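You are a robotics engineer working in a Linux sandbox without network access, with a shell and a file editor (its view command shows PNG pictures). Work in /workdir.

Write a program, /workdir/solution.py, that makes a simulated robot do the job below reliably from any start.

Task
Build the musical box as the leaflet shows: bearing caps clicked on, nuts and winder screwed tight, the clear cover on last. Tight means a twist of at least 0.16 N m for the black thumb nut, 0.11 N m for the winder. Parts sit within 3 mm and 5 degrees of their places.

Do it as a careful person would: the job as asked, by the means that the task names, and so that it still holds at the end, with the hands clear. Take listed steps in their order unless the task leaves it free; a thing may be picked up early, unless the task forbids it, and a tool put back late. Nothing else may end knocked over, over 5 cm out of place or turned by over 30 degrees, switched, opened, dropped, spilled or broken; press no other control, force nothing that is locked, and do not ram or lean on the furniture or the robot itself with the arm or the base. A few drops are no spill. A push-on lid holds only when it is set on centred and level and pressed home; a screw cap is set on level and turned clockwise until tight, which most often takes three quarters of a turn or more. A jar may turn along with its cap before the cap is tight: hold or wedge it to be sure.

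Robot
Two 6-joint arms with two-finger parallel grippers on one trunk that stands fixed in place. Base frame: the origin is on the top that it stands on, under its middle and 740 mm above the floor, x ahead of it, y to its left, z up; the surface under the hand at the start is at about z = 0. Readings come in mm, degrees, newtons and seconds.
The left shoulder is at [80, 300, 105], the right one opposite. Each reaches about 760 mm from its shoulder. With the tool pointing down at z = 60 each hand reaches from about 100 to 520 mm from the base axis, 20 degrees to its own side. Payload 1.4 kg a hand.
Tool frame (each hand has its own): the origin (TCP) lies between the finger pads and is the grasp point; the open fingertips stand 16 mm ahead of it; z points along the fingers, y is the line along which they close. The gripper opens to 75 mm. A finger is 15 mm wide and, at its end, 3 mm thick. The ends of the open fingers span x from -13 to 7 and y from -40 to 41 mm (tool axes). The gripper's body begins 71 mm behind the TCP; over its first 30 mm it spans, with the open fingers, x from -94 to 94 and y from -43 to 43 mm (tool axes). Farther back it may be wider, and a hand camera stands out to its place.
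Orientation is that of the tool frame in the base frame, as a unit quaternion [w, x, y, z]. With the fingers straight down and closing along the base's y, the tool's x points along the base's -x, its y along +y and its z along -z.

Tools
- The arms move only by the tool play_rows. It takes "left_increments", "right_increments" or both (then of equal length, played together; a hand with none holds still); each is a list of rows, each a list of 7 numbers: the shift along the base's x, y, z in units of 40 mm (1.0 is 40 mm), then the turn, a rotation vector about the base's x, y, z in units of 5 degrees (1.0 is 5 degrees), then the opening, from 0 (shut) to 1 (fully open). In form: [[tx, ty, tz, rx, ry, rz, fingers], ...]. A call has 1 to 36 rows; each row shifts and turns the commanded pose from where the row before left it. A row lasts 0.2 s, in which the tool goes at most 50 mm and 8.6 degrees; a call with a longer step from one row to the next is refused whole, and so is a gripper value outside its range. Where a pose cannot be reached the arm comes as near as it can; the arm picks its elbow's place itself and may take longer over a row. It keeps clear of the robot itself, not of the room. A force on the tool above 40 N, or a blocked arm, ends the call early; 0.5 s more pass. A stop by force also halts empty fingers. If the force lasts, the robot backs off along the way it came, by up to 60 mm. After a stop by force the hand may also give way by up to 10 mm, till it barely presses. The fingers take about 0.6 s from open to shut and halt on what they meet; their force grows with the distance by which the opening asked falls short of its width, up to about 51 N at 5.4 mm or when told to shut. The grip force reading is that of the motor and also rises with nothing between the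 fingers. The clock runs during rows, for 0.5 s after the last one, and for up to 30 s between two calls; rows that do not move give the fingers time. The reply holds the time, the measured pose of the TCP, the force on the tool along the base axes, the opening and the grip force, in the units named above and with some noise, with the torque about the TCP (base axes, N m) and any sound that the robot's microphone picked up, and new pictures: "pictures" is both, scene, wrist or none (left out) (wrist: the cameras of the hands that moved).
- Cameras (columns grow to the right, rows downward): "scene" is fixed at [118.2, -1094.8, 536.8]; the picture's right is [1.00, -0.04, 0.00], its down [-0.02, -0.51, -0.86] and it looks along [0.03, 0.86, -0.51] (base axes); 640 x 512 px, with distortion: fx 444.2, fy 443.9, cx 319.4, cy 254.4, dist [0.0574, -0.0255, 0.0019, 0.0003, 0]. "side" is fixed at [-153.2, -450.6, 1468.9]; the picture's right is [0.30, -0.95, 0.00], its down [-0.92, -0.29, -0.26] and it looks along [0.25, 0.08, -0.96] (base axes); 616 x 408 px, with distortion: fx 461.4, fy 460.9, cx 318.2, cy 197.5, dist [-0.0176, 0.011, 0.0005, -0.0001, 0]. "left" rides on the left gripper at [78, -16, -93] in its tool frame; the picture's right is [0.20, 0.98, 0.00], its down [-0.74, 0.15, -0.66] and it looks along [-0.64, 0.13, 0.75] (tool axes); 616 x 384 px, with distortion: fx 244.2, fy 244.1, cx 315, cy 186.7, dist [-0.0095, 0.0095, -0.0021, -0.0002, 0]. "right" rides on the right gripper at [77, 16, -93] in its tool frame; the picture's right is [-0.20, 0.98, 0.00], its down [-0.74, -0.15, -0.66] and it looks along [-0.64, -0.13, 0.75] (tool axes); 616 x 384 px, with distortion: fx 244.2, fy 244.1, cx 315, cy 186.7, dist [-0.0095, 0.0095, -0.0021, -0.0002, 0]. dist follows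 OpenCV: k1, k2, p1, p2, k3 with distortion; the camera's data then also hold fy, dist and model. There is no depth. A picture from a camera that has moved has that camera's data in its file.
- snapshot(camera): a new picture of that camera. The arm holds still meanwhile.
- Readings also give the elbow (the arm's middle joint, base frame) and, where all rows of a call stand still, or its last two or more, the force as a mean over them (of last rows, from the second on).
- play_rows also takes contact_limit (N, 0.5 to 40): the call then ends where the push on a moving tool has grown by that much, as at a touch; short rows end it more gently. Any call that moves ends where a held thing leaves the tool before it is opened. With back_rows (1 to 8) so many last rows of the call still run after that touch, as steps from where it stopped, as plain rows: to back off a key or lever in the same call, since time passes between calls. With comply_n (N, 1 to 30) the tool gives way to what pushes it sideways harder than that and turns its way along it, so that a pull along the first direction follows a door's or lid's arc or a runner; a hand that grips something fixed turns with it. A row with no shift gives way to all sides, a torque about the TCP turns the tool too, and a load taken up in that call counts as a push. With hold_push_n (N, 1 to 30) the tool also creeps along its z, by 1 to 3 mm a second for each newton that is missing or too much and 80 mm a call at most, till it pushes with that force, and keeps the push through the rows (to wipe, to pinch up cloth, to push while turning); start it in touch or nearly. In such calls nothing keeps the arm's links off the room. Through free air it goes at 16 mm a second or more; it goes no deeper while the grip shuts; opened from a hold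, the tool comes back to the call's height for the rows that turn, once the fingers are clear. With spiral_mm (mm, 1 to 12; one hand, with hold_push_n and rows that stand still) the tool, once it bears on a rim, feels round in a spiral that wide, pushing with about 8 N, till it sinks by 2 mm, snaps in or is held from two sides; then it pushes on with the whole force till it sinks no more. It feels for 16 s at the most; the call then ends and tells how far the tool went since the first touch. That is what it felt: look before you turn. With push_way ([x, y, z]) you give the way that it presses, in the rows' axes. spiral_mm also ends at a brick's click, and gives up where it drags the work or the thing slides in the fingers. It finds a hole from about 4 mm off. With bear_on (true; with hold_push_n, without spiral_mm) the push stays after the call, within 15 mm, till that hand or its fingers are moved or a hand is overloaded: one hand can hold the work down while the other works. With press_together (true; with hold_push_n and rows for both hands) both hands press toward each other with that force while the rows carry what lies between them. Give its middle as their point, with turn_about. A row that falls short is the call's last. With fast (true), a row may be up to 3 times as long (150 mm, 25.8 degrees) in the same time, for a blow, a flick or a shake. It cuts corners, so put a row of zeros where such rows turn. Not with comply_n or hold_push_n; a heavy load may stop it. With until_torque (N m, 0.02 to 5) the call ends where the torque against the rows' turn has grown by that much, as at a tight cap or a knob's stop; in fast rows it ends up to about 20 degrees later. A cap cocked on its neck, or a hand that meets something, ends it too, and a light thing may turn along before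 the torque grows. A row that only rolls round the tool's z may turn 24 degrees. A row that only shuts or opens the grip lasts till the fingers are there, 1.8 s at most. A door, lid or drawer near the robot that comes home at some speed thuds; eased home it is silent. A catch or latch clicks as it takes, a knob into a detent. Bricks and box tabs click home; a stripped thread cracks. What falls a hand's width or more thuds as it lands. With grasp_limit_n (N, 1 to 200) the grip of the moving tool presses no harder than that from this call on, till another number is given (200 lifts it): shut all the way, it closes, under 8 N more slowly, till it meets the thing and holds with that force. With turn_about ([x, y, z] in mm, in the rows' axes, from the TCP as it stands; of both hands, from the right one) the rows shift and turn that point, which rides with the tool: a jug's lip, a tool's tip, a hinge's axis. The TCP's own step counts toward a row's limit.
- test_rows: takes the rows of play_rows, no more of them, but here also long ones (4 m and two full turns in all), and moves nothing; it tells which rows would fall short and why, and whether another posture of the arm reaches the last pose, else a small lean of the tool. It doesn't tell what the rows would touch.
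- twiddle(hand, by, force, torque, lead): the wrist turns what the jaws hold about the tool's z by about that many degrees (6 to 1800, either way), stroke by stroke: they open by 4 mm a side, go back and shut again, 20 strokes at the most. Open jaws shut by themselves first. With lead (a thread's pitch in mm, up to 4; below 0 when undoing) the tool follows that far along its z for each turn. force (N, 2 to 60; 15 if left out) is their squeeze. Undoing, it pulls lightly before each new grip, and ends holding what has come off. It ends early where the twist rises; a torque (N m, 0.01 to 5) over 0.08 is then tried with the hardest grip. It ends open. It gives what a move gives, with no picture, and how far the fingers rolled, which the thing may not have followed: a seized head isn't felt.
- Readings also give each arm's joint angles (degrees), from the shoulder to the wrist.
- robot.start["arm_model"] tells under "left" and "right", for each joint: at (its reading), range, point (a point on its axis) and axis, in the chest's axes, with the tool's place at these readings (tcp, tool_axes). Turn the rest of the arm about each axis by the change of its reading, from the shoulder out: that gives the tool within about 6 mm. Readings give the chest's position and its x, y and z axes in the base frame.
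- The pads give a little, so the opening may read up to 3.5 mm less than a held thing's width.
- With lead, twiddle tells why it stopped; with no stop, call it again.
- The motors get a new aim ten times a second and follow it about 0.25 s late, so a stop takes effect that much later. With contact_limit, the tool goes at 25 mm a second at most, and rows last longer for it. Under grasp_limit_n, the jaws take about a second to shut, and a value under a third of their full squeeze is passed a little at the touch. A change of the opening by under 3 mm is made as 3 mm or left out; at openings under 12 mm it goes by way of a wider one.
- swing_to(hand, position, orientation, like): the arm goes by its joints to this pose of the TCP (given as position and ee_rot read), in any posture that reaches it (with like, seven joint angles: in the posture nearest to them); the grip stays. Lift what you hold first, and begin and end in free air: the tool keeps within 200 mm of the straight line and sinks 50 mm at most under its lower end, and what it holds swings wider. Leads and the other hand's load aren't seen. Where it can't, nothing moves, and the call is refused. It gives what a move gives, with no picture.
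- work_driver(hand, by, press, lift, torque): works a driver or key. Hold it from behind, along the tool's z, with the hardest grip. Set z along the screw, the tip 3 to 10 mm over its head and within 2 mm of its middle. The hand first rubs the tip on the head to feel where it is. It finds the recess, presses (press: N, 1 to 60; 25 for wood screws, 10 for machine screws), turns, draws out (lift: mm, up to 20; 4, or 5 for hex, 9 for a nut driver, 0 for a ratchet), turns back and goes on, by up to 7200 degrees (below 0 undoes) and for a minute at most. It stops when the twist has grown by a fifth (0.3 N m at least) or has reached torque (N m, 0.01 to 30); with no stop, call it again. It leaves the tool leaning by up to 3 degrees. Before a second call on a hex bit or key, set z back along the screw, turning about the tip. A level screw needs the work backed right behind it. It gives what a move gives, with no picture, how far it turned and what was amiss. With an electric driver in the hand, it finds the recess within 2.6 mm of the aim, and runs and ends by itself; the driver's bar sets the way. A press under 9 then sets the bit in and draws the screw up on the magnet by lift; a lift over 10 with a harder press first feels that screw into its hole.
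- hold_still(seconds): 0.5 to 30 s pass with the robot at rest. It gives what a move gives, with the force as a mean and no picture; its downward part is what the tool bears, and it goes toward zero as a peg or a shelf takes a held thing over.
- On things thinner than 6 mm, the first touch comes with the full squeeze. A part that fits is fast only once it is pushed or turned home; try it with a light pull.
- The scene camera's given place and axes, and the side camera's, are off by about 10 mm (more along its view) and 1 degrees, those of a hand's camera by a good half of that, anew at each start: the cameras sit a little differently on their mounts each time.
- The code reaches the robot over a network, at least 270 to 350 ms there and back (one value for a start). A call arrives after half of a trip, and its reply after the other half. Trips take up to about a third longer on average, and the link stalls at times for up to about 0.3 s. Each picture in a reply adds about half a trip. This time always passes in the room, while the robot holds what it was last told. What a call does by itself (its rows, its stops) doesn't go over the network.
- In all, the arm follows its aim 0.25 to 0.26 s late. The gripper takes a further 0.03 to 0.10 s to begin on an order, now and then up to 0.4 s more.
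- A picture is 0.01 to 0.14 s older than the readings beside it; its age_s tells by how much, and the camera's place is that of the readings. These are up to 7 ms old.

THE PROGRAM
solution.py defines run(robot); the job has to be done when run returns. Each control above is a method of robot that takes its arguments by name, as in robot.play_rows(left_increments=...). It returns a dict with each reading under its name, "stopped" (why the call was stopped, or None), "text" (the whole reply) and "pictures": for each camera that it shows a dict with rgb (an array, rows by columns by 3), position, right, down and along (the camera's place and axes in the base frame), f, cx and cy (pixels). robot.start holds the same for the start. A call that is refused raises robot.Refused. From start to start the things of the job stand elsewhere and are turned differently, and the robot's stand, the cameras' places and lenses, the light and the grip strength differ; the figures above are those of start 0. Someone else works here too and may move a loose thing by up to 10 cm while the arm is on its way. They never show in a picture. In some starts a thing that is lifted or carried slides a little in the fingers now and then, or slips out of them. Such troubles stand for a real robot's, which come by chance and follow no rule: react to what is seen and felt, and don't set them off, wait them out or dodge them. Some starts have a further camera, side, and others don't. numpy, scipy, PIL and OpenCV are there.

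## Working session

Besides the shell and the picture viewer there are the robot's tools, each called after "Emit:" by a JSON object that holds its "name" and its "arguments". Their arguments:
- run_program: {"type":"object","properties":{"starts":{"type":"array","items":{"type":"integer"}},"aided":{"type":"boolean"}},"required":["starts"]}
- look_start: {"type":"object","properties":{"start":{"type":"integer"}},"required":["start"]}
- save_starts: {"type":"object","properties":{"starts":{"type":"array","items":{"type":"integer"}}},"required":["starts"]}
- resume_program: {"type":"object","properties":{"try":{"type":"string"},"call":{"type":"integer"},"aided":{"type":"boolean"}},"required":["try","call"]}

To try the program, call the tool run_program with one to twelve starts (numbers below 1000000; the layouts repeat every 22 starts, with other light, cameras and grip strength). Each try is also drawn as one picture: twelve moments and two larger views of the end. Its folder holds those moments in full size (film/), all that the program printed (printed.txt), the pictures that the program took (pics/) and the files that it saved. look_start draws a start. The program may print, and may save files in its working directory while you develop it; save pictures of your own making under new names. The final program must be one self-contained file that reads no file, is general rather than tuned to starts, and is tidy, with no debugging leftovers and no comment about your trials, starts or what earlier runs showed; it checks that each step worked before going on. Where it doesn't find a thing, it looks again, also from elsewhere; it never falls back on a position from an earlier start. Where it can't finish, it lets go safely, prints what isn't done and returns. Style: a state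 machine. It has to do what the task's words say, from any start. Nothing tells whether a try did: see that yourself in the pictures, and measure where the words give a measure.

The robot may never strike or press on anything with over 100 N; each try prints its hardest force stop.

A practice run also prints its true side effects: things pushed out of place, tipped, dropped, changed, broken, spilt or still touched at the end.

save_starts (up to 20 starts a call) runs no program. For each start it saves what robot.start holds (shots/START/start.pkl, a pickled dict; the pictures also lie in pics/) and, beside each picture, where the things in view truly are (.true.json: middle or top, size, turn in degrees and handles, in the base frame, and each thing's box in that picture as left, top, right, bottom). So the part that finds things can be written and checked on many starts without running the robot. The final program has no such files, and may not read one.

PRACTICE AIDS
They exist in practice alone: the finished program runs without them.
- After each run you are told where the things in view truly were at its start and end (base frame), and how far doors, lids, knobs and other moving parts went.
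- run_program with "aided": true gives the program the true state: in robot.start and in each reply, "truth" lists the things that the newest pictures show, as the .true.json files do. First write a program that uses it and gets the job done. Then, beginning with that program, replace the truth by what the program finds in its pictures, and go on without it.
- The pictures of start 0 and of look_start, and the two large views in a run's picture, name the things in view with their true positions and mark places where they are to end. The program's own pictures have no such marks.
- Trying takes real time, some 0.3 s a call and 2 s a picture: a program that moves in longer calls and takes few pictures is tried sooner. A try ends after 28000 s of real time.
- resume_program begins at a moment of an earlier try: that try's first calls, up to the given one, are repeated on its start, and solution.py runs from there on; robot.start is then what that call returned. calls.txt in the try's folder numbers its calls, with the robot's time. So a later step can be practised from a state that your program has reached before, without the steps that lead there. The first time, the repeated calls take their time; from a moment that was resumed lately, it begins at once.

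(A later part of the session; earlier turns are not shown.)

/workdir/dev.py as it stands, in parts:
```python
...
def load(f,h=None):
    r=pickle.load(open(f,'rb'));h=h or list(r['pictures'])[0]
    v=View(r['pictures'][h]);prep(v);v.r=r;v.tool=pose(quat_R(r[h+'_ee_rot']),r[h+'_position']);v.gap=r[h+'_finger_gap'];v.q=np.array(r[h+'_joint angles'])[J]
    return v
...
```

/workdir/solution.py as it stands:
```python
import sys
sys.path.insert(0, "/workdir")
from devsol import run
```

```bash
cd /workdir; cat src/j_*.py
```

```text
# ---------------------------------------------------------------- handling

TOUCH, CLICK_FORCES, SNUG = 5.0, (14, 25, 37), 0.08


class Hands:
    """What the two arms can do with the parts. aim is the arm and the tool's pose of the latest attempt."""

    def __init__(self, belief, eyes, room):
        self.belief, self.eyes, self.room, self.aim = belief, eyes, room, None

    def move(self, arm, posture, **options):
        arm.follow(self.room.way(arm, posture), **options)

    def park(self, arm):
        if np.abs(arm.joints - PARKED).max() > 5:
            self.move(arm, PARKED, rest=0)

    def travel(self, arm, T, alone=True):
        """Takes the tool to T through free air. Returns the picture from there."""
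        if alone:
            self.park(self.room.other(arm))
        posture = self.belief.reading_for(arm, T)
        if leeway(posture) < 1:
            raise Setback("the arm does not reach there")
        self.move(arm, posture, look=True)
        return self.eyes.look(arm)

    def creep(self, arm, T):
        """Takes the tool straight on to T, where nothing should be in the way. Returns the picture from there."""
        arm.glide(T, 5, contact_limit=TOUCH + 3, look=True)
        return self.eyes.look(arm)

    def lift(self, arm, height=HOVER):
        arm.glide(raised(arm.tool, height), look=True)
        return self.eyes.look(arm)

    @staticmethod
    def align(arm, T, tolerance):
        """Works the joints' friction off, till the pads are in line with T."""
        for _ in range(3):
            if np.linalg.norm(apply(inv(T) @ arm.tool, PAD)[:2] - PAD[:2]) < tolerance:
                return
            arm.glide(T)

    def close_on(self, arm, body, leg):
        """Shuts the fingers; they draw the body into their middle, and leave it its other offsets."""
        off = twist_of(inv(arm.tool) @ self.belief.where(body) @ leg.twin @ leg.grip.tool)
        arm.grip(0)
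        if not arm.holds(leg.grip.width):
            raise Setback("the fingers did not close on it")
        self.belief.put(body, twist(off * (1, 0, 1, 0, 1, 0)) @ inv(leg.grip.tool), IN_HAND, arm)
        arm.load, arm.grasp = body, leg.grip

    @staticmethod
    def let_go(arm, by=7.0):
        arm.load = None
        arm.grip(arm.gap + by, rest=2)

    def take(self, body, leg):
        arm, eyes = leg.arm, self.eyes

        def at(height):
            return raised(body.T @ leg.twin @ leg.grip.tool, height)

        self.aim, arm.opening = (arm, at(0)), leg.grip.opening
        picture = self.travel(arm, at(HOVER))
        self.belief.loosen(body, ON_TABLE)
        eyes.watch(picture, body)
        eyes.see_around(picture, body)
        if Bulk(arm, at(0), arm.opening).clearance(self.room.obstacles(body)) < self.room.margin - 1.5:
            raise Setback("there is no room for the fingers")
        floor = lowest(at(0), fingertips(arm.opening))[2]
        above = min(HOVER - 8, apply(body.T, body.shape.corners)[:, 2].max() + 5 - floor)
        arm.glide(at(above), look=True)
        eyes.watch(eyes.look(arm), body)
        self.align(arm, at(above - 1), 1.2)
        if floor < 4.5:
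            self.feel_table(arm, at(-floor - 7))
            eyes.watch(eyes.look(arm), body)
        if arm.probe(at(0), 5, contact_limit=TOUCH) and arm.tool[2, 3] > at(2.5)[2, 3]:
            raise Setback("the fingers met something on their way down")
        self.close_on(arm, body, leg)
        eyes.see_load(self.lift(arm, HOVER if floor < 25 else 1.5 * HOVER), body)

    def feel_table(self, arm, T):
        touched = arm.probe(T, 4, contact_limit=TOUCH, look=True)
        tip = lowest(arm.tool, fingertips(arm.gap))
        if touched and tip[2] > 5:
            raise Setback("the fingers met something on their way down")
        if touched:
            self.belief.feel(arm, tip, 0)

    def set_down(self, body, leg):
        arm, belief = body.holder, self.belief

        def at(height):
            return raised(leg.release @ inv(body.T), height)

        self.aim = (arm, at(0))
        self.eyes.see_load(self.travel(arm, at(20)), body)
        arm.glide(at(4), 10)
        arm.probe(at(-8), 2, contact_limit=TOUCH - 1)
        off = belief.where(body)[:3, 3] - leg.release[:3, 3]
        if off[2] > 3:
            raise Setback("something is in the way of putting it down")
        belief.put(body, shift(*off[:2]) @ leg.rest, ON_TABLE)
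        self.let_go(arm, 11)
        self.eyes.watch(self.lift(arm), body)

    def hand_over(self, body):
        giver, belief = body.holder, self.belief
        place, leg = meeting(self.room, giver, body, inv(body.T)) or (None, None)
        if leg is None:
            raise Setback("the hands can't meet")
        taker = leg.arm

        def at(back):
            return belief.where(body) @ leg.twin @ leg.grip.tool @ shift(z=-back)

        self.eyes.see_load(self.travel(giver, place @ inv(body.T)), body)
        taker.opening = leg.grip.opening
        picture = self.travel(taker, at(STAND_OFF), alone=False)
        held = body.T
        try:
            belief.loosen(body, variance(4, 4, 4, 3, 3, 3))
            self.eyes.see_lying(picture, body)
            if not self.eyes.see_lying(self.creep(taker, at(18)), body):
                raise Setback("the other hand does not see it")
            self.align(taker, at(16), 0.8)
            taker.glide(at(0), 4, contact_limit=TOUCH)
            self.close_on(taker, body, leg)
        except Setback:
            taker.grip(leg.grip.opening)
            taker.glide(taker.tool @ shift(z=-STAND_OFF))
            belief.put(body, held, IN_HAND, giver)
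            raise
        self.let_go(giver)
        giver.glide(giver.tool @ shift(z=-STAND_OFF))
        self.park(giver)
        self.eyes.see_load(self.eyes.look(taker), body)

    def insert(self, body, step, leg):
        """Brings the held body down into its place and lets it go there."""
        arm, belief, eyes = body.holder, self.belief, self.eyes
        seat = inv(belief.base.T) @ leg.rest

        def at(height):
            return raised(belief.base.T @ seat @ inv(body.T), height)

        def left():
            return (belief.where(body) - belief.base.T @ seat)[2, 3]

        def room_at(height):
            return Bulk(arm, at(height), arm.gap + 5).clearance(self.room.obstacles(), least=2)

        def check(picture):
            eyes.see_load(picture, body)
            eyes.see_base(picture)

        self.aim = (arm, at(step.drop))
        check(self.travel(arm, at(step.over)))
        if room_at(step.drop) < self.room.margin - 2.5:
            raise Setback("the hand has no room there")
        check(self.creep(arm, at(step.entry + 5)))
        self.align(arm, at(step.entry + 3), 0.5)
        bottom = next((height for height in np.arange(step.drop) if room_at(height) > 0.5), step.drop)
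        bottom = bottom if bottom > 6 else -3
        inside, enough = max(bottom, step.entry - 5), step.drop + 2.6
        caught = arm.probe(at(inside), 2, contact_limit=TOUCH + 1) and left() > inside + 2.2
        for _ in range(3):
            if caught:
                before = left()
                arm.play(rest=2, hold_push_n=TOUCH + 1, spiral_mm=3, push_way=[0, 0, -1])
                if left() > before - 1.5:
                    break
            if left() > max(bottom, 0) + 1.5:
                caught = arm.probe(raised(arm.tool, bottom - left()), 3, contact_limit=TOUCH + 1)
            if left() < enough:
                break
        if left() > enough:
            raise Setback("it does not go in")
        if step.clicks:
            self.push_home(arm, step)
        belief.seat(body, raised(seat, left()) if step.thread else seat)
        self.let_go(arm)

    @staticmethod
    def push_home(arm, step):
        """Pushes down, and harder and harder on a part that has yet to click."""
        for force in CLICK_FORCES if step.clicks else (2 * TOUCH,):
            if not (step.clicks and arm.clicks):
                arm.probe(raised(arm.tool, -step.drop - 8 - force / 2), 2, contact_limit=force)

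    def press(self, body, step):
        """Presses a part that stands proud down with the fingertips."""
        body.T = self.belief.where(body)
        leg = next(picks(self.room, body, KINDS[body.name].twins, KINDS[body.name].presses), None)
        if leg is None:
            raise Setback("no hand can press it down")
        arm = leg.arm

        def at(height):
            return raised(self.belief.where(body) @ leg.twin @ leg.grip.tool, height)

        self.aim, arm.opening = (arm, at(0)), leg.grip.opening
        self.eyes.see_base(self.travel(arm, at(HOVER)))
        arm.glide(at(step.drop + 5))
        self.align(arm, at(step.drop + 4), 0.8)
        self.push_home(arm, step)
        return arm

    def screw(self, body, step):
        """Turns a part down its thread, stroke by stroke, till two slow strokes in a row meet its full twist."""
        belief, thread = self.belief, step.thread
        arm, grip, low, high = self.room.stroke(body, belief.base.T @ step.seat)
        height, yaw = body.seat[2, 3] - step.seat[2, 3], bearing(body.seat[:, 0])

        def at(turned, above):
            return raised(belief.base.T @ step.seat @ turn(2, turned) @ grip.tool, above)

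        def swing(start, end, per_row, sinking):
            yaws = np.linspace(start, end, math.ceil(abs(end - start) / per_row + 1e-6) + 1)[1:]
            return [arm.reading_for(at(y, height - sinking * (0.5 + (start - y) / 360 * thread.pitch))) for y in yaws]

        yaw = high - (high - yaw) % thread.period
        self.aim, arm.opening = (arm, at(yaw, height)), grip.opening
        self.eyes.see_base(self.travel(arm, at(yaw, height + HOVER)))
        self.eyes.see_base(self.creep(arm, at(yaw, height + 13)))
        self.align(arm, at(yaw, height + 12), 0.8)
        arm.glide(at(yaw, height), 5, contact_limit=TOUCH)
        arm.grip(0)
        origin, stops = None, 0
        for _ in range(30):
            if not arm.holds(grip.width):
                raise Setback("the fingers did not close on it")
            stroke = swing(yaw, max(low, yaw - 80), 2.5, True) if stops else swing(yaw, low, 7.5, True)
            stopped = arm.play(stroke, origin=origin, until_torque=thread.torque if stops else SNUG, then=grip.opening)
            reached = high + 20 - (high + 20 - bearing((inv(at(0, 0) @ inv(grip.tool)) @ arm.tool @ inv(grip.tool))[:, 0])) % 360
            height = max(-0.5, height - (yaw - reached) / 360 * thread.pitch)
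            body.seat, stops = raised(step.seat @ turn(2, reached), height), stops + 1 if stopped else 0
            if stopped:
                arm.grip(grip.opening)
                if "torque" not in stopped:
                    raise Setback("the hand met something while turning it")
            if stops == 3:
                return arm
            yaw = high - (high - reached) % thread.period
            back = swing(reached, yaw, 22, False)
            if arm.play(back, 2, origin=None if stopped else stroke[-1], then=0, fast=True):
                raise Setback("the hand met something while turning back")
            origin = back[-1]
        raise Setback("it does not get tight")

    def back_off(self, arm):
        """Gets an arm clear after a setback; it keeps what it still holds."""
        if arm.load is not None and not arm.holds(arm.grasp.width):
            arm.load.T, arm.load.holder, arm.load = None, None, None
            self.aim = (arm, arm.tool)
        bulk = Bulk(arm, arm.tool, arm.gap, arm.load)
        if min(bulk.height(), bulk.clearance(self.room.obstacles())) < 15:
            if arm.load is None and arm.opening == 0:
                self.let_go(arm, 12)
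            arm.probe(raised(arm.tool, HOVER), 8)
```

```bash
cd /workdir; cat src/k_*.py; cat devhook.py; cat mk.sh at.sh lg.sh ed.py
```

```text
# ---------------------------------------------------------------- the job

SWEEPS = {"right": [polar(azimuth, 140, 170) for azimuth in (-100, -50, 0, 50, 100)] + [polar(azimuth, 330, 135) for azimuth in (70, 40, 5, -35)],
          "left": [polar(azimuth, 190, 170) for azimuth in (45, 85)]}
LARGE, MOST_SETBACKS = ("cover", "comb", "bar", "cylinder", "barrel"), 10

State = enum.Enum("State", "SURVEY CALIBRATE NEXT_STEP LOCATE PLAN GRASP HAND_OVER SET_DOWN INSERT SCREW PRESS VERIFY RECOVER FINISH DONE")


class Job:
    """The state machine. Each state is a method that returns the next state; a setback leads to RECOVER."""

    def __init__(self, robot):
        self.belief = belief = Belief()
        self.arms = [Arm(name, robot, belief) for name in ("right", "left")]
        self.eyes = Eyes(belief)
        self.room = Room(belief, self.arms, self.eyes.table)
        self.hands = Hands(belief, self.eyes, self.room)
        belief.base = belief.add("base", BASE)
        self.leaflet, self.comb_rest, self.cylinder_rest = (belief.add(name, LOOKS[name].shape) for name in ("leaflet", "comb rest", "cylinder rest"))
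        self.parts = [belief.add(step.name, KINDS[step.name].shape) for step in STEPS]
        self.steps, self.calibrated, self.setbacks, self.trouble = list(STEPS), False, 0, None
        self.part = self.leg = self.arm = self.origin = None
        self.fastened = self.pressed = False

    def run(self, state=State.SURVEY):
        while state is not State.DONE:
            try:
                state = getattr(self, state.name.lower())()
            except Setback as setback:
                self.trouble, self.setbacks, state = setback, self.setbacks + 1, State.RECOVER

    @property
    def step(self):
        return self.steps[0]

    # ---- looking round

    def sweep(self, arm, shifted=0):
        """Pictures of the table from an arm's side; each further sweep takes them from other places."""
        self.hands.park(self.room.other(arm))
        pictures, arm.opening = [], 0.0
        for posture in SWEEPS[arm.name]:
            self.hands.move(arm, posture + np.array([-9 * (shifted % 3), 0, 0, 0, 0, 20 * (-1) ** shifted]) * (shifted > 0), look=True)
            pictures.append(self.eyes.look(arm))
        return pictures

    def among_parts(self, places):
        """Which of some places are those where the kit's parts may lie."""
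        base = self.belief.base.T
        return self.eyes.table.holds(places) & (places[:, 1] < base[1, 3] + 130) & (places[:, 0] < base[0, 3] + 250)

    def find_parts(self, pictures):
        """Looks for the large things first, as they hide the small ones."""
        self.eyes.find([part for part in self.parts if part.name in LARGE], pictures, self.among_parts)
        comb, cylinder = (next(part.T for part in self.parts if part.name == name) for name in ("comb", "cylinder"))
        for rest, T, offset in ((self.comb_rest, comb, 20), (self.cylinder_rest, cylinder, 0)):
            if rest.T is None and T is not None:
                self.eyes.try_at(rest, flat(*apply(T, (offset, 0, 0))[:2], 0, bearing(T[:, 0])), pictures)
        self.eyes.find([self.comb_rest, self.cylinder_rest], pictures, self.among_parts)
        self.eyes.find(self.parts, pictures, self.among_parts)

    def survey(self):
        belief, eyes = self.belief, self.eyes
        for arm in self.arms:
            if arm.gap > FULL_GAP - 2:
                belief.see_fingers(arm.picture())
        pictures = [picture for arm in self.arms[::-1] for picture in self.sweep(arm, self.setbacks)]
        eyes.find([belief.base], pictures, lambda places: places[:, 0] > -60)
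        if belief.base.T is None:
            raise Setback("the base is not to be seen")
        for picture in pictures:
            eyes.table.note(picture)
        eyes.find([self.leaflet], pictures, lambda places: places[:, 0] > belief.base.T[0, 3] + 200)
        self.find_parts(pictures)
        if self.leaflet.T is None:
            edge = max(apply(body.T, body.shape.corners)[:, 0].max() for body in belief.bodies if body.T is not None)
            belief.put(self.leaflet, shift(edge + 15, belief.base.T[1, 3] - 200), ON_TABLE)
        self.leaflet.shape = LEAFLET_WALL
        self.room.fixtures.append((NEIGHBOURS, shift(*belief.base.T[:2, 3])))
        return State.CALIBRATE

    def calibrate(self):
        """Each arm looks at the base with its wrist turned in several ways, which tells how far off its readings are."""
        for arm in self.arms:
            seen = 0
            for y, roll in ((-45, -70), (45, -20), (-45, 30), (45, 75), (0, -45), (0, 50)):
                T = self.room.viewpoint(arm, apply(self.belief.base.T, (-10, y * arm.side, 40)), 100, roll) if seen < 4 else None
                if T is not None:
                    picture = self.hands.travel(arm, T)
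                    seen += self.eyes.see_base(picture)
                    self.eyes.find([part for part in self.parts if part.name == "cover"], [picture], self.among_parts)
        self.calibrated = True
        return State.NEXT_STEP

    # ---- one step of the leaflet

    def next_step(self):
        self.part, self.setbacks, self.room.margin = None, 0, 1.0
        self.room.mishaps.clear()
        return State.LOCATE if self.steps else State.FINISH

    def locate(self):
        """Chooses the part for the step, and looks for it if its place isn't known."""
        loose = [part for part in self.parts if part.name == self.step.name and part.seat is None]
        if self.part is not None and self.part.T is None:
            self.search(self.part)
        known = [part for part in loose if part.T is not None]
        if not known:
            for arm in self.arms:
                self.eyes.find(self.parts, self.sweep(arm, 1 + self.setbacks), self.among_parts)
                if any(part.T is not None for part in loose):
                    return State.LOCATE
            raise Setback("it is not to be found")
        self.part = known[self.setbacks // 3 % len(known)]
        return State.PLAN

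    def search(self, part):
        """Looks for a lost part round the place where the hand last was."""
        arm, T = self.hands.aim or (self.arms[0], self.arms[0].tool)
        for distance, roll in ((130, 0), (200, 50), (200, -50)):
            view = self.room.viewpoint(arm, T[:3, 3] * (1, 1, 0), distance, roll)
            if part.T is None and view is not None:
                self.eyes.find([part], [self.hands.travel(arm, view)], self.among_parts)

    def plan(self):
        part, holder = self.part, self.part.holder
        try:
            if part.name == "winder" and holder and not holder.grasp.fitting:
                return State.HAND_OVER
            if part.name == "winder" and not holder and part.T[2, 2] < 0.7:
                self.leg = pick_to_pass(self.room, part)
            else:
                self.leg = Route(self.room, part, self.step).legs[0]
        except Setback:
            self.room.margin -= 0.6
            if holder:
                self.hands.set_down(part, way_back(self.room, part, self.origin))
            raise
        return State.GRASP if not holder else State.INSERT if self.leg.last else State.SET_DOWN

    def grasp(self):
        self.origin = self.part.T
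        self.hands.take(self.part, self.leg)
        return State.PLAN

    def hand_over(self):
        self.hands.hand_over(self.part)
        return State.PLAN

    def set_down(self):
        self.hands.set_down(self.part, self.leg)
        return State.PLAN

    def insert(self):
        self.arm, self.fastened, self.pressed = self.part.holder, False, False
        self.arm.clicks = 0
        self.hands.insert(self.part, self.step, self.leg)
        self.hands.lift(self.arm)
        self.fastened = self.arm.clicks > 0
        return self.fastening() or State.VERIFY

    def fastening(self):
        """The state that a part in its place has yet to go through, if any."""
        return None if self.fastened else State.SCREW if self.step.thread else State.PRESS if self.step.clicks else None

    def screw(self):
        self.arm = self.hands.screw(self.part, self.step)
        self.fastened = True
        self.hands.lift(self.arm)
        return State.VERIFY

    def press(self):
        for arm in self.arms:
            arm.clicks = 0
        self.arm = self.hands.press(self.part, self.step)
        self.fastened |= self.arm.clicks > 0 or self.pressed
        self.pressed = True
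        self.hands.lift(self.arm)
        return State.VERIFY

    def verify(self):
        """Looks, if need be from several sides, whether the part sits as the leaflet shows it."""
        part, step, belief, amiss = self.part, self.step, self.belief, []
        for roll in (None, 0, 60, -60, 30):
            view = self.arm.tool if roll is None else self.room.viewpoint(self.arm, belief.where(part)[:3, 3], 45 + step.over, roll)
            if view is not None:
                seen = self.eyes.inspect(self.eyes.look(self.arm) if roll is None else self.hands.travel(self.arm, view), part)
                if seen is not None and self.sits(seen):
                    if self.fastening():
                        raise Setback("it is not fast yet")
                    belief.seat(part, shift(*step.seat[:3, 3] - part.seat[:3, 3]) @ part.seat)
                    self.steps.pop(0)
                    return State.NEXT_STEP
                amiss += [] if seen is None else [seen]
                if len(amiss) == 3:
                    break
        self.trouble, self.setbacks = "it does not sit in its place", self.setbacks + 1
        if amiss and self.setbacks <= MOST_SETBACKS and (step.thread or KINDS[part.name].presses):
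            return State.SCREW if step.thread else State.PRESS
        belief.put(part, belief.base.T @ (amiss[-1] if amiss else part.seat), ON_BASE)
        return State.RECOVER

    def sits(self, seen):
        off, axis = seen[:3, 3] - self.step.seat[:3, 3], X if self.step.name == "cylinder" else Z
        return np.linalg.norm(off[:2]) < 2.5 and abs(off[2]) < 3 and angle_between(seen[:3, :3] @ axis, self.step.seat[:3, :3] @ axis) < 5

    # ---- when something goes wrong, and at the end

    def recover(self):
        if self.hands.aim is not None:
            self.room.mishaps.append(self.hands.aim)
        if self.setbacks > MOST_SETBACKS:
            return State.FINISH
        for arm in self.arms:
            self.hands.back_off(arm)
        if not self.calibrated:
            return State.SURVEY if self.leaflet.shape is LEAFLET else State.CALIBRATE
        if self.part is not None and self.part.seat is not None:
            return self.fastening() or State.VERIFY
        return State.PLAN if self.part is not None and self.part.holder else State.LOCATE

    def finish(self):
        """Puts down what a hand still holds, takes both hands away and tells how things stand."""
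        for arm in self.arms:
            try:
                self.hands.back_off(arm)
                if arm.load is not None:
                    self.hands.set_down(arm.load, way_back(self.room, arm.load, self.origin))
                self.hands.park(arm)
            except Setback as setback:
                print(f"The {arm.name} arm could not get clear: {setback}.")
        if self.steps:
            print(f"Not done: {', '.join(step.name for step in self.steps)}. Stopped at the {self.step.name}: {self.trouble}.")
        else:
            print("The musical box is built.")
        return State.DONE


def run(robot):
    Job(robot).run()


# ---- development hooks
import os, pickle, time, sys, json, glob, resource, traceback, io
np.set_printoptions(precision=2, suppress=True, linewidth=220)
DEV = dict(calls=0, shown=0, quiet=0, last={})
def log(*a):
    with open('log.txt', 'a') as f: print(*a, file=f)
def show(picture, body, fit, tag=''):
    B = picture.arm.belief
    uv = picture.pixels(apply(fit.T, body.shape.corners)); c = (uv.max(0) + uv.min(0)) / 2; r = float(np.clip((uv.max(0) - uv.min(0)).max() * .75, 45, 260)); sc = 200 / r
    A = np.array([[sc, 0, 200 - sc * c[0]], [0, sc, 200 - sc * c[1]]])
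    im = cv2.warpAffine(picture.rgb[:, :, ::-1], A, (400, 400), flags=cv2.INTER_CUBIC); im = ((im / 255.) ** .8 * 255).astype(np.uint8)
    for u, v in Outline(picture, body.shape, fit.T, B.blockers(picture, body)).uv @ A[:, :2].T + A[:, 2]: cv2.circle(im, (int(u + .5), int(v + .5)), 0, (255, 0, 255), -1)
    DEV['shown'] += 1; name = '%03d_%02d_%s' % (DEV['calls'], DEV['shown'] % 100, body.name.replace(' ', '_'))
    cv2.putText(im, name + ' %.2f' % fit.support + tag, (4, 14), 0, .5, (0, 255, 255), 1); os.makedirs('fit', exist_ok=True); cv2.imwrite('fit/' + name + '.jpg', im, [1, 90])
class Recorder:
    def __init__(s, robot): s.r = robot; s.start = robot.start; s.Refused = robot.Refused
    def __getstate__(s): return {}
    def __getattr__(s, name):
        if name.startswith('__'): raise AttributeError(name)
        def call(**k):
            r = getattr(s.r, name)(**k); DEV['calls'] += 1
            if name == 'test_rows':
                if 'short' in r['text']: log('#%d test' % DEV['calls'], len(list(k.values())[0]), r['text'][:200])
                return r
            os.makedirs('rec', exist_ok=True); q = dict(r)
            q['pictures'] = {h: {**p, 'rgb': cv2.imencode('.png', np.asarray(p['rgb']))[1]} for h, p in (r.get('pictures') or {}).items()}
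            pickle.dump((name, k, q), open('rec/%04d.pkl' % DEV['calls'], 'wb'))
            h = k.get('hand') or ('left' if 'left_increments' in k else 'right'); rows = k.get(h + '_increments')
            o = {a: b for a, b in k.items() if 'increments' not in a}
            if h + '_position' in r:
                tot = np.sum(rows, 0)[:6] * [40, 40, 40, 5, 5, 5] if rows else ''
                extra = [l for l in r['text'].split('\n') if l and not l.startswith(('t:', 'left_', 'right_', 'chest', 'left joints', 'right joints', 'truth'))]
                log('#%d t%.0f %s n%d' % (DEV['calls'], r['t'], h[0], len(rows or ())), np.round(tot, 1) if rows else '', ' '.join('%s=%s' % (a[:5], b) for a, b in o.items()), '-> p', r[h + '_position'], 'F', r[h + '_ft_force'], 'M', r[h + '_torque'], 'gap', r[h + '_finger_gap'], r[h + '_grasp_force'], ('STOP ' + str(r['stopped'])[11:90]) if r['stopped'] else '', ' | '.join(l for l in extra if not l.startswith('stopped in row'))[:400])
            DEV['last'] = r
            return r
        return call
def wrap_method(cls, name, make):
    setattr(cls, name, make(getattr(cls, name)))
def _quiet(f):
    def g(self, *a, **k):
        DEV['quiet'] += 1; t = time.process_time(); before = [b for b in self.belief.bodies if b.T is None]
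        try: return f(self, *a, **k)
        finally:
            DEV['quiet'] -= 1
            for b in before:
                if b.T is not None: log('  FOUND', b.name, b.T[:3, 3], 'yaw %.0f' % bearing(b.T[:, 0]), 'merit %.2f' % DEV.get('merits', {}).get(id(b), 0))
            if time.process_time() - t > 1: log('  find took %.0f s' % (time.process_time() - t))
    return g
for _n in ('find', 'try_at'): wrap_method(Finder, _n, _quiet)
def _enter(f):
    def g(self, body, T, first, pictures, merit):
        DEV.setdefault('merits', {})[id(body)] = merit
        return f(self, body, T, first, pictures, merit)
    return g
wrap_method(Finder, 'enter', _enter)
def _measure(f):
    def g(self, picture, body, pinned=None, spread=None):
        fit = f(self, picture, body, pinned, spread)
        if not DEV['quiet'] and not DEV.get('mock'):
            lk = likeness(picture, body.shape, fit.T, self.blockers(picture, body)) if body.name != 'base' and spread is not SLID else ()
            log('   ', 'wide' if spread is SLID else 'insp' if spread is not None else 'meas', body.name, 'sup %.2f share %.2f surp %.1f' % (fit.support, fit.share, fit.surprise), np.array(lk), fit.move)
            if spread is not SLID: show(picture, body, fit)
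        return fit
    return g
wrap_method(Belief, 'measure', _measure)
def _feel(f):
    def g(self, arm, point, height, *a): log('    feel', point, height); return f(self, arm, point, height, *a)
    return g
wrap_method(Belief, 'feel', _feel)
def _fingers(f):
    def g(self, picture): r = f(self, picture); log('fingers', picture.arm.name, r); return r
    return g
wrap_method(Belief, 'see_fingers', _fingers)
def _play(f):
    def g(self, *a, **k):
        try: return f(self, *a, **k)
        finally:
            job = DEV.get('job')
            if job and self.load is not None and self.load.holder is self and job.steps and DEV.get('state') == 'insert':
                B = job.belief; T = inv(B.base.T) @ B.where(self.load); S = job.step.seat; ax = 0 if job.step.name == 'cylinder' else 2
                if np.linalg.norm(T[:2, 3] - S[:2, 3]) < 10: log('      off', T[:3, 3] - S[:3, 3], 'tilt %.1f' % angle_between(T[:3, ax], S[:3, ax]))
    return g
wrap_method(Arm, 'play', _play)
def _sits(f):
    def g(self, seen):
        r = f(self, seen); ax = 0 if self.step.name == 'cylinder' else 2
        log('    SITS', r, seen[:3, 3] - self.step.seat[:3, 3], 'tilt %.1f' % angle_between(seen[:3, ax], self.step.seat[:3, ax])); return r
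    return g
wrap_method(Job, 'sits', _sits)
def _statics():
    out = {'S' + k: v for k, v in globals().items() if isinstance(v, (Shape, Kind))}
    out.update({'T%d' % i: s for i, s in enumerate(STEPS)})
    for k, kind in list(KINDS.items()) + [('fw', FALLEN_WINDER)]: out.update({'G%s%d' % (k, i): g for i, g in enumerate(kind.grips)})
    return out
class _P(pickle.Pickler):
    ids = {id(v): k for k, v in _statics().items()}
    def persistent_id(self, o): return self.ids.get(id(o))
class _U(pickle.Unpickler):
    def persistent_load(self, k): return _statics()[k]
def mark(job, state):
    os.makedirs('marks', exist_ok=True); keep = [a.reply for a in job.arms]
    for a in job.arms: a.reply = {k: v for k, v in a.reply.items() if k != 'pictures'}
    _P(open('marks/%04d_%s.pkl' % (DEV['calls'], state), 'wb')).dump(job)
    for a, r in zip(job.arms, keep): a.reply = r
def load_mark(path): return _U(open(path, 'rb')).load()
def _state(name):
    def make(f):
        def g(self):
            DEV['job'], DEV['state'] = self, name; t = time.process_time()
            log('== %s %s  [call %d, setbacks %d, cpu %.0f, rss %d]' % (name.upper(), self.steps[0].name if self.steps else '', DEV['calls'], self.setbacks, t, resource.getrusage(0).ru_maxrss / 1024))
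            if not DEV.get('mock'): mark(self, name)
            try: r = f(self)
            except Setback as e:
                log('!! SETBACK', e, '@', ' < '.join(x.name for x in traceback.extract_tb(e.__traceback__)[::-1] if x.name != 'g')); print('setback at call', DEV['calls'], name, self.steps[0].name if self.steps else '', e); raise
            if name == 'plan' and r is not State.HAND_OVER:
                l = self.leg; K = KINDS[self.part.name].grips
                log('   leg', l.arm.name, K.index(l.grip) if l.grip in K else '*', 'last' if l.last else l.rest[:3, 3] if l.rest is not None else '', 'part at', self.belief.where(self.part)[:3, 3], 'cpu %.1f' % (time.process_time() - t))
            return r
        return g
    return make
for _s in State:
    if _s is not State.DONE: wrap_method(Job, _s.name.lower(), _state(_s.name.lower()))
def run(robot):
    cfg = json.load(open('/workdir/dev.json')); start = os.getcwd().split('start')[-1].split('_')[0]; rec = Recorder(robot)
    if cfg.get('resume') and robot.start['t'] > 0:
        path = cfg['resume'][start]; job = load_mark('/workdir/runs/' + path); name = os.path.basename(path)[:-4]; DEV['calls'] = int(name[:4])
        for a in job.arms: a.robot = rec; a.note(robot.start)
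        exec(cfg.get('patch', ''), globals(), dict(job=job))
        return job.run(State[name[5:].upper()])
    os.makedirs('rec', exist_ok=True); pickle.dump(robot.start, open('rec/start.pkl', 'wb')); job = Job(rec)
    if start in cfg.get('subsets', {}): job.steps = [STEPS[i] for i in cfg['subsets'][start]]
    job.run()
#!/bin/sh
cat src/[a-y]_*.py "$@" > devsol.py
printf 'import sys\nsys.path.insert(0, "/workdir")\nfrom devsol import run\n' > solution.py
#!/bin/sh
# at.sh run start fromcall tocall : compact log between two calls
awk -v a=$3 -v b=$4 '/^#[0-9]+ /{n=substr($1,2)+0} n>=a && n<=b' runs/$1_start$2/log.txt | grep -v '^    wide\|^== \(LOCATE\|RECOVER\)\|find took' | sed -e 's/ M \[[^]]*\]//' -e 's/the force on the tool changed by as much as was asked; the */contact/' -e 's/pictu=wrist/pic/' -e 's/  */ /g' -e 's/\[ /[/g' -e 's/ \]/]/g' -e 's/, cpu [0-9]*, rss [0-9]*//' -e 's/stops so far.*//' | cut -c1-${W:-210}
#!/bin/sh
# compact log: lg.sh run start from to
sed -n "${3:-1},${4:-9999}p" runs/$1_start$2/log.txt | grep -v '^    wide' | sed -e 's/ M \[[^]]*\]//' -e 's/the force on the tool changed by as much as was asked; the/contact/' -e 's/pictu=wrist/pic/' -e 's/  */ /g' -e 's/\[ /[/g' -e 's/ \]/]/g' -e 's/, cpu [0-9]*, rss [0-9]*//' | cut -c1-${W:-230}
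def sub(f,a,b,n=1):
    import glob
    p=glob.glob('/workdir/src/'+f+'_*.py')[0] if len(f)==1 else '/workdir/'+f
    s=open(p).read();assert s.count(a)>=1,(f,a);assert n==0 or s.count(a)==1,('many',f,a);open(p,'w').write(s.replace(a,b))
```

```bash
cd /workdir; ./at.sh 017 23 160 185; echo ------; ./at.sh 017 26 165 178 | grep -v '^#'; echo -----; ./at.sh 017 28 198 212 | grep -v '^#'
```

```text
#160 t413 l n3 [-0.8 1.8 -21. -0.2 0.2 -0.2] pic -> p [131.5, 41.1, 27.9] F [0.3, 0.0, 0.8] gap 31.6 0.1 
 meas bar sup 0.83 share 1.00 surp 1.7 [0.9 1. 0.51] [-0.42 -0.29 0.3 -0.04 -0.1 -0.04]
#161 t415 l n5 [0.1 -1.3 -15.8 -0.4 0.2 -0.2] conta=5.0 pic -> p [131.1, 40.6, 19.7] F [0.0, 0.1, 0.0] gap 31.6 0.1 STOP row 4 (left hand): contactc 
 feel [116.45 68.48 0.57] 0
 meas bar sup 0.80 share 1.00 surp 2.2 [0.89 1. 0.47] [-0.43 -0.26 0.09 -0.06 -0.07 -0.06]
#162 t416 l n2 [0.2 -0.5 0.2 0. -0.1 0.2] conta=5.0 -> p [131.2, 40.4, 19.6] F [0.6, 0.6, 0.0] gap 31.6 0.2 
#163 t418 l n1 [0. 0. 0. 0. 0. 0.] -> p [131.2, 39.5, 19.7] F [-0.7, 0.5, -0.3] gap 16.8 59.6 
#164 t419 l n4 [0.4 0.8 30.2 -0. -0. 0.] pic -> p [131.1, 39.8, 48.1] F [0.7, 0.1, -0.2] gap 16.8 60.3 
 meas bar sup 0.80 share 0.70 surp 0.8 [0.88 1. 0.57] [-0.19 -0.17 -0.47 -0.1 0.29 -0.11]
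== PLAN bar [call 164, setbacks 0]
 leg left * last part at [132.06 56.25 28.01] cpu 0.0
== INSERT bar [call 164, setbacks 0]
#165 t423 l n7 [105. 83.7 58.2 0.2 -0.1 21.] pic -> p [235.9, 124.4, 108.6] F [0.9, -1.0, -0.6] gap 16.8 60.1 
 off [-0.32 0.7 32.19] tilt 0.1
 meas bar sup 0.81 share 0.70 surp 0.5 [0.92 0.98 0.] [-0.06 -0.07 -0.24 0.29 0.08 0.01]
 meas base sup 0.74 share 0.18 surp 1.2 [] [-0.2 0.47 -0.49 -0.02 0.02 -0.05]
#166 t425 l n4 [0.1 -0.6 -12.7 0.4 0.1 -0.1] conta=8.0 pic -> p [236.3, 124.2, 96.0] F [0.1, -0.4, -0.4] gap 16.8 60.0 
 off [0.26 0.31 19.76] tilt 0.4
 meas bar sup 0.78 share 0.70 surp 0.6 [0.92 0.83 0.] [-0.05 0.19 -0.09 -0.29 0.09 -0.07]
 meas base sup 0.74 share 0.20 surp 1.3 [] [0.25 0.1 -0.15 -0.1 0.02 -0.02]
#167 t428 l n7 [0. -0.1 -10.1 0.1 0.2 -0.1] conta=6.0 -> p [236.5, 124.1, 85.8] F [-0.2, -0.1, -1.1] gap 16.8 59.9 
 off [0.11 0.11 9.65] tilt 0.3
#168 t430 l n6 [-0. -0.3 -12.7 -0. 0. -0.] conta=6.0 -> p [236.2, 123.8, 76.5] F [-1.0, 0.4, 0.3] gap 16.8 60.4 STOP row 6 (left hand): contactc 
 off [-0.19 0.02 0.36] tilt 0.3
#169 t431 l n2 [0. 0. 0. 0. 0. 0.] -> p [236.2, 123.8, 76.6] F [-1.1, 0.1, 0.1] gap 23.8 0.0 
#170 t433 l n4 [0. 0.6 30.1 0. -0. 0.] pic -> p [236.0, 123.9, 106.1] F [-0.2, 0.8, -0.8] gap 23.8 0.1 
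== VERIFY bar [call 170, setbacks 0]
 meas base sup 0.73 share 0.29 surp 1.7 [] [-0.68 -0.16 0.03 -0.11 0.12 -0.11]
 insp bar sup 0.81 share 0.56 surp 0.8 [0. 0. 0.] [0.02 -0.3 -0.62 1.62 -0.2 0.03]
#171 t436 l n8 [-19.7 20. 26.4 -5.2 -0.8 49.4] pic -> p [216.7, 144.4, 132.7] F [0.2, -0.2, -0.5] gap 23.8 0.1 
 meas base sup 0.65 share 0.51 surp 1.9 [] [1.06 0.24 0.57 0.07 -0.12 0.08]
 insp bar sup 0.79 share 0.50 surp 1.1 [0. 0. 0.] [-0.33 -0.48 -0.15 0.3 -1.71 -0.02]
#172 t439 l n9 [-5.3 -25.9 1.2 -0.1 2.5 60.2] pic -> p [211.3, 117.8, 133.2] F [1.2, 0.4, 0.0] gap 23.8 0.1 
 meas base sup 0.70 share 0.52 surp 1.3 [] [0.86 -0.11 -0.05 -0.07 -0.14 0.08]
 insp bar sup 0.82 share 0.51 surp 1.2 [0. 0. 0.] [-0.25 0.59 -0.42 -0.13 -2.05 0.12]
#173 t444 l n17 [30.6 33.7 -0.4 -0.8 -3.3 -120.] pic -> p [242.1, 152.8, 133.0] F [0.9, -0.7, 1.3] gap 23.8 0.0 
 meas base sup 0.71 share 0.37 surp 2.4 [] [-0.63 -0.61 -0.07 -0.21 0.19 -0.4]
 insp bar sup 0.82 share 0.65 surp 0.8 [0. 0. 0.] [-0.06 -0.16 -1.31 1.69 -0.36 0.05]
#174 t448 l n13 [-31.4 -20.9 0.1 -0.9 2.9 89.3] pic -> p [210.2, 131.5, 133.0] F [-0.6, -0.2, 0.5] gap 23.8 0.1 
 meas base sup 0.74 share 0.59 surp 1.2 [] [0.47 -0.06 0.08 -0.03 -0.06 0.2]
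 insp bar sup 0.82 share 0.57 surp 0.8 [0. 0. 0.] [-0.04 0.16 -0.1 -0.01 -1.99 0.22]
== PLAN bar [call 174, setbacks 1]
!! SETBACK no hand can take it there @ __init__ < plan
== PLAN bar [call 174, setbacks 2]
 leg left 4 last part at [230.58 136.69 58.28] cpu 0.5
== GRASP bar [call 174, setbacks 2]
#175 t454 l n11 [26.1 -7.8 -26.7 5.2 0.9 -78.9] pic -> p [237.2, 123.3, 106.3] F [0.1, 0.8, 0.5] gap 31.8 0.1 
 meas bar sup 0.83 share 0.56 surp 0.5 [0. 0. 0.] [0.46 -0.47 -0.4 1.19 -0.39 -0.32]
!! SETBACK it is not where it was @ watch < take < grasp
#176 t457 l n8 [-23.9 22.7 23.2 -4.8 -0.2 49.5] pic -> p [213.0, 145.1, 129.4] F [-0.5, 0.6, -0.4] gap 31.8 0.0 
#178 t459 l n5 [-76.4 15.9 48.1 -10.9 -16.1 19.8] pic -> p [136.6, 161.9, 178.8] F [-0.2, -1.0, -0.6] gap 31.8 0.0 
#183 t465 l n11 [68. 64.3 -2.1 -1.2 8.9 -48.2] pic -> p [204.0, 227.1, 174.8] F [-0.1, 0.5, 0.4] gap 31.8 0.0 
#185 t470 l n16 [-29.3 236.7 -4.8 3.3 24.9 125.2] -> p [175.3, 462.3, 170.6] F [-0.3, 0.1, 0.1] gap 31.8 0.0 
------
 off [-0.1 0.56 0.91] tilt 0.5
== VERIFY bar [call 167, setbacks 0]
 meas base sup 0.74 share 0.26 surp 0.8 [] [0.06 0.09 0.33 0.05 -0.04 -0.04]
 insp bar sup 0.82 share 0.51 surp 1.8 [0. 0. 0.] [-0.04 -1.17 0.22 1.16 0.76 -0.16]
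 meas base sup 0.67 share 0.45 surp 1.8 [] [0.73 -0.2 0.26 -0.07 -0.03 0.18]
 insp bar sup 0.78 share 0.54 surp 1.9 [0. 0. 0.] [-0. -1.11 -0.3 0.54 2.74 -0.72]
 meas base sup 0.73 share 0.49 surp 1.9 [] [0.72 -0.46 0.27 -0.23 -0.09 0.19]
 insp bar sup 0.84 share 0.50 surp 0.5 [0. 0. 0.] [-0.15 0.14 0.22 -0.42 -0.97 0.1]
 meas base sup 0.70 share 0.25 surp 1.8 [] [-0.64 -0.83 -0.28 0.09 0.11 -0.12]
 insp bar sup 0.78 share 0.57 surp 0.7 [0. 0. 0.] [-0.12 -0.26 0.82 -0.63 -1.07 -0.22]
 meas base sup 0.74 share 0.60 surp 1.3 [] [0.14 -0.79 0.32 -0.08 -0.13 -0.]
 insp bar sup 0.83 share 0.56 surp 1.2 [0. 0. 0.] [0.29 -0.49 0.55 -0.62 -2.1 0.51]
== PLAN bar [call 171, setbacks 1]
!! SETBACK no hand can take it there @ __init__ < plan
== PLAN bar [call 171, setbacks 2]
 leg left 4 last part at [230.81 134.93 58.43] cpu 0.3
== GRASP bar [call 171, setbacks 2]
 meas bar sup 0.84 share 0.68 surp 0.9 [0.79 1. 0.] [0.69 -0.94 1.87 1.93 0.41 -0.59]
 meas bar sup 0.77 share 0.67 surp 3.8 [0. 1. 0.] [-1.02 -0.78 -0.78 -0.44 0.97 0.21]
!! SETBACK it is not where it was @ watch < take < grasp
-----
 off [-0.39 0.21 2.7] tilt 0.2
== VERIFY bar [call 200, setbacks 0]
 meas base sup 0.71 share 0.26 surp 0.8 [] [-0.33 -0.05 0. -0.01 0.03 -0.06]
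 insp bar sup 0.82 share 0.59 surp 1.8 [0. 1. 0.] [-0.23 -0.6 1.09 3.71 0.07 -0.44]
 meas base sup 0.67 share 0.48 surp 1.6 [] [0.59 0.39 0.64 -0. -0.1 0.12]
 insp bar sup 0.83 share 0.53 surp 1.5 [0. 0. 0.] [-0.42 -0.76 -0.04 0.27 -2.09 -0.12]
 meas base sup 0.70 share 0.48 surp 1.0 [] [0.47 -0.26 0.29 0.01 -0.04 0.04]
 insp bar sup 0.84 share 0.50 surp 0.7 [0. 0. 0.] [-0.24 0.24 0.06 0.05 -1.28 -0.38]
 meas base sup 0.71 share 0.32 surp 1.1 [] [-0.61 -0.06 -0.32 0.03 0.13 -0.14]
 insp bar sup 0.80 share 0.67 surp 0.8 [0. 0. 0.] [-0.37 0.28 0.19 -0.29 -0.86 -0.07]
 meas base sup 0.70 share 0.60 surp 1.0 [] [0.2 -0.4 0.29 0.04 -0.09 -0.08]
 insp bar sup 0.84 share 0.56 surp 1.0 [0. 0. 0.] [0.11 -0.22 0.41 -0.02 -2.2 -0.01]
== PLAN bar [call 204, setbacks 1]
!! SETBACK no hand can take it there @ __init__ < plan
== PLAN bar [call 204, setbacks 2]
 leg left 5 last part at [241.79 132.93 58.31] cpu 0.6
== GRASP bar [call 204, setbacks 2]
 meas bar sup 0.79 share 0.57 surp 0.5 [0.16 1. 0.] [0.21 1.66 -1.18 0.38 -0.67 -0.39]
!! SETBACK it is not where it was @ watch < take < grasp
```

```bash
cd /workdir; ls runs/017_start23/fit | grep -E '^17[0-9]'; ls runs/017_start23
```

```text
170_04_base.jpg
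170_05_bar.jpg
171_06_base.jpg
171_07_bar.jpg
172_08_base.jpg
172_09_bar.jpg
173_10_base.jpg
173_11_bar.jpg
174_12_base.jpg
174_13_bar.jpg
175_14_bar.jpg
calls.txt
film
film.png
fit
log.txt
marks
pics
printed.txt
rec
solution.py
```

```bash
cd /workdir; for s in 22 23 24 25 26 27 28 29 30 31; do echo "=== $s"; grep -n 'left the tool\|slipped\|thud\|slid' runs/017_start$s/log.txt | sed -e 's/ M \[[^]]*\]//' | cut -c1-330; done
```

```text
=== 22
121:#56 t162 r n23 [-155.5  157.1  -16.7  -84.7    6.7   90.3] pictu=wrist -> p [297.4, -296.8, 144.3] F [-0.4, 0.6, -0.5] gap 0.0 27.9 STOP row 6 (right hand): the held thing left the tool; the commanded pose is now the heard: thud
122:!! SETBACK it slipped out of the fingers @ play < follow < move < travel < set_down < set_down
=== 23
=== 24
745:#336 t1022 r n21 [144.1 123.3  64.  -14.3  -8.7 163.5]  -> p [232.6, -366.9, 79.1] F [-1.2, 0.7, -0.6] gap 18.3 0.0 STOP row 7 (right hand): the held thing left the tool; the commanded pose is now the 
746:!! SETBACK it slipped out of the fingers @ play < follow < move < travel < insert < insert
=== 25
378:#175 t450 l n21 [ -43.3 -385.8 -113.5    8.7   -3.1 -146. ] pictu=wrist -> p [131.5, 79.9, 56.3] F [-0.1, -0.9, 0.5] gap 40.8 0.1  heard: thud | stops so far: 4, the hardest at 46 N
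=== 26
=== 27
131:#55 t177 r n4 [  0.8   1.3 -19.9   0.9   0.4  -0.4]  -> p [120.2, 58.2, 31.3] F [0.9, 2.1, 3.2] gap 0.0 27.4 STOP row 4 (right hand): the held thing left the tool; the commanded pose is now the 
132:!! SETBACK it slipped out of the fingers @ play < probe < glide < set_down < set_down
=== 28
=== 29
171:#74 t214 r n21 [ -21.6  107.    -0.9   74.5  -18.6 -107. ] pictu=wrist -> p [130.4, -85.2, 47.7] F [-0.1, 0.7, 0.4] gap 0.0 31.9 STOP row 21 (right hand): the held thing left the tool; the commanded pose is now th 
172:!! SETBACK it slipped out of the fingers @ play < follow < move < travel < set_down < set_down
=== 30
124:#51 t170 r n34 [-120.7  426.1   -7.2  -42.9  -28.6  225. ] pictu=wrist -> p [140.8, -120.3, 91.8] F [0.4, -0.6, -0.5] gap 0.0 27.0 STOP row 31 (right hand): the held thing left the tool; the commanded pose is now th 
125:!! SETBACK it slipped out of the fingers @ play < follow < move < travel < set_down < set_down
357:#191 t481 r n19 [  65.8  -28.8   99.4    8.3    7.1 -124. ]  -> p [180.2, -73.4, 170.6] F [0.0, -0.9, -1.4] gap 0.0 28.2 STOP row 4 (right hand): the held thing left the tool; the commanded pose is now the 
358:!! SETBACK it slipped out of the fingers @ play < follow < move < travel < insert < insert
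526:#292 t690 r n3 [ 0.1  0.1 30.   0.   0.   0. ] pictu=wrist -> p [375.0, -404.2, 60.8] F [-0.7, -0.2, -0.7] gap 1.4 0.0 STOP row 3 (right hand): the held thing left the tool; the commanded pose is now the 
527:!! SETBACK it slipped out of the fingers @ play < probe < glide < lift < take < grasp
=== 31
346:#161 t377 r n10 [-205.4   55.4  -17.5   -0.8   -2.5  -63.1] pictu=wrist -> p [268.3, -85.4, 69.9] F [1.2, 0.2, -0.1] gap 0.0 42.2 STOP row 5 (right hand): the held thing left the tool; the commanded pose is now the 
347:!! SETBACK it slipped out of the fingers @ play < follow < move < travel < set_down < set_down
```

```bash
cd /workdir; cat runs/017_start22/printed.txt | cut -c1-400 | head -60
```

```text
setback at call 56 set_down cap it slipped out of the fingers
setback at call 156 locate cap it is not to be found
setback at call 174 locate cap it is not to be found
setback at call 200 locate cap it is not to be found
setback at call 218 locate cap it is not to be found
setback at call 241 locate cap it is not to be found
setback at call 259 locate cap it is not to be found
setback at call 281 locate cap it is not to be found
setback at call 299 locate cap it is not to be found
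setback at call 324 locate cap it is not to be found
setback at call 342 locate cap it is not to be found
setback at call 364 locate cap it is not to be found
Not done: cap, comb, bar, nut, nut, barrel, winder, brake, wheel, cover. Stopped at the cap: it is not to be found.
```

```bash
cd /workdir; W=300 ./at.sh 017 22 48 57; echo; W=300 ./at.sh 017 27 48 56; python - <<'E'
import pickle
for s,n in ((22,56),(24,336),(27,55),(30,292),(31,161)):
    r=pickle.load(open(f'/workdir/runs/017_start{s}/rec/{n:04d}.pkl','rb'))[2]
    print(s,r['stopped'])
E
```

```text
#48 t149 r n7 [1.5 1.1 -23.9 0.2 -0.5 -0.8] conta=5.0 pic -> p [293.6, -353.1, 23.2] F [-0.6, -0.2, 0.1] gap 41.0 0.0 STOP row 6 (right hand): contact
 feel [298.97 -372.43 1.98] 0
 meas cap sup 0.64 share 0.71 surp 1.9 [0.89 0.88 0.67] [-0.38 0.22 -0.31 -0.15 -0.2 -0.06]
#49 t151 r n2 [0.5 -0.8 0.3 -0.2 0.1 -0.3] conta=5.0 -> p [293.6, -353.7, 23.2] F [0.2, -0.3, 0.8] gap 41.0 0.1 STOP row 2 (right hand): contact
#50 t152 r n1 [0. 0. 0. 0. 0. 0.] -> p [293.6, -353.7, 23.2] F [0.0, 0.2, 0.5] gap 26.1 51.0 
#51 t154 r n4 [-0.1 0.4 30.2 -0. -0. 0.] pic -> p [294.5, -354.0, 52.8] F [0.1, 0.0, -0.9] gap 26.1 50.4 
 meas cap sup 0.63 share 0.50 surp 1.3 [1. 0.38 0.31] [0.23 0.87 -1.23 0.38 -0.01 0.08]
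== PLAN cap [call 51, setbacks 0]
 leg right * [148. -208. 0.] part at [303.07 -349.8 34.78] cpu 3.2
== SET_DOWN cap [call 53, setbacks 0]
#56 t162 r n23 [-155.5 157.1 -16.7 -84.7 6.7 90.3] pic -> p [297.4, -296.8, 144.3] F [-0.4, 0.6, -0.5] gap 0.0 27.9 STOP row 6 (right hand): the held thing left the tool; the commanded pose is now the heard: thud
!! SETBACK it slipped out of the fingers @ play < follow < move < travel < set_down < set_down

#48 t157 r n1 [0. 0. 0. 0. 0. 0.] -> p [153.5, -507.4, 19.3] F [-0.2, 0.1, 0.2] gap 26.3 49.7 
#49 t159 r n3 [0.3 0.3 29.9 0. 0. 0.] pic -> p [154.4, -507.6, 47.9] F [-0.1, -0.4, 0.3] gap 26.3 50.0 
 meas cap sup 0.64 share 0.64 surp 1.6 [0.27 1. 1.] [0.11 0.57 1.55 -1.66 -0.39 -0.02]
== PLAN cap [call 49, setbacks 0]
 leg right * [124. 66.5 5.] part at [161.71 -515.34 34.56] cpu 7.3
== SET_DOWN cap [call 53, setbacks 0]
#54 t175 r n23 [-32.9 568.2 -4.3 -18.6 -7.6 125.1] pic -> p [120.9, 58.7, 47.7] F [-0.8, -1.9, 0.5] gap 26.3 50.4 
 meas cap sup 0.70 share 0.63 surp 1.8 [0.19 1. 1.] [-0.2 -0.66 -0.39 -1.07 0.15 0.26]
#55 t177 r n4 [0.8 1.3 -19.9 0.9 0.4 -0.4] -> p [120.2, 58.2, 31.3] F [0.9, 2.1, 3.2] gap 0.0 27.4 STOP row 4 (right hand): the held thing left the tool; the commanded pose is now the 
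!! SETBACK it slipped out of the fingers @ play < probe < glide < set_down < set_down
#56 t179 r n2 [0. 0. 0. 0. 0. 0.] -> p [119.7, 57.8, 31.3] F [-0.4, 1.0, 1.5] gap 11.8 0.2 
22 stopped in row 6 (right hand): the held thing left the tool; the commanded pose is now the measured one
24 stopped in row 7 (right hand): the held thing left the tool; the commanded pose is now the measured one
27 stopped in row 4 (right hand): the held thing left the tool; the commanded pose is now the measured one
30 stopped in row 3 (right hand): the held thing left the tool; the commanded pose is now the measured one
31 stopped in row 5 (right hand): the held thing left the tool; the commanded pose is now the measured one
```

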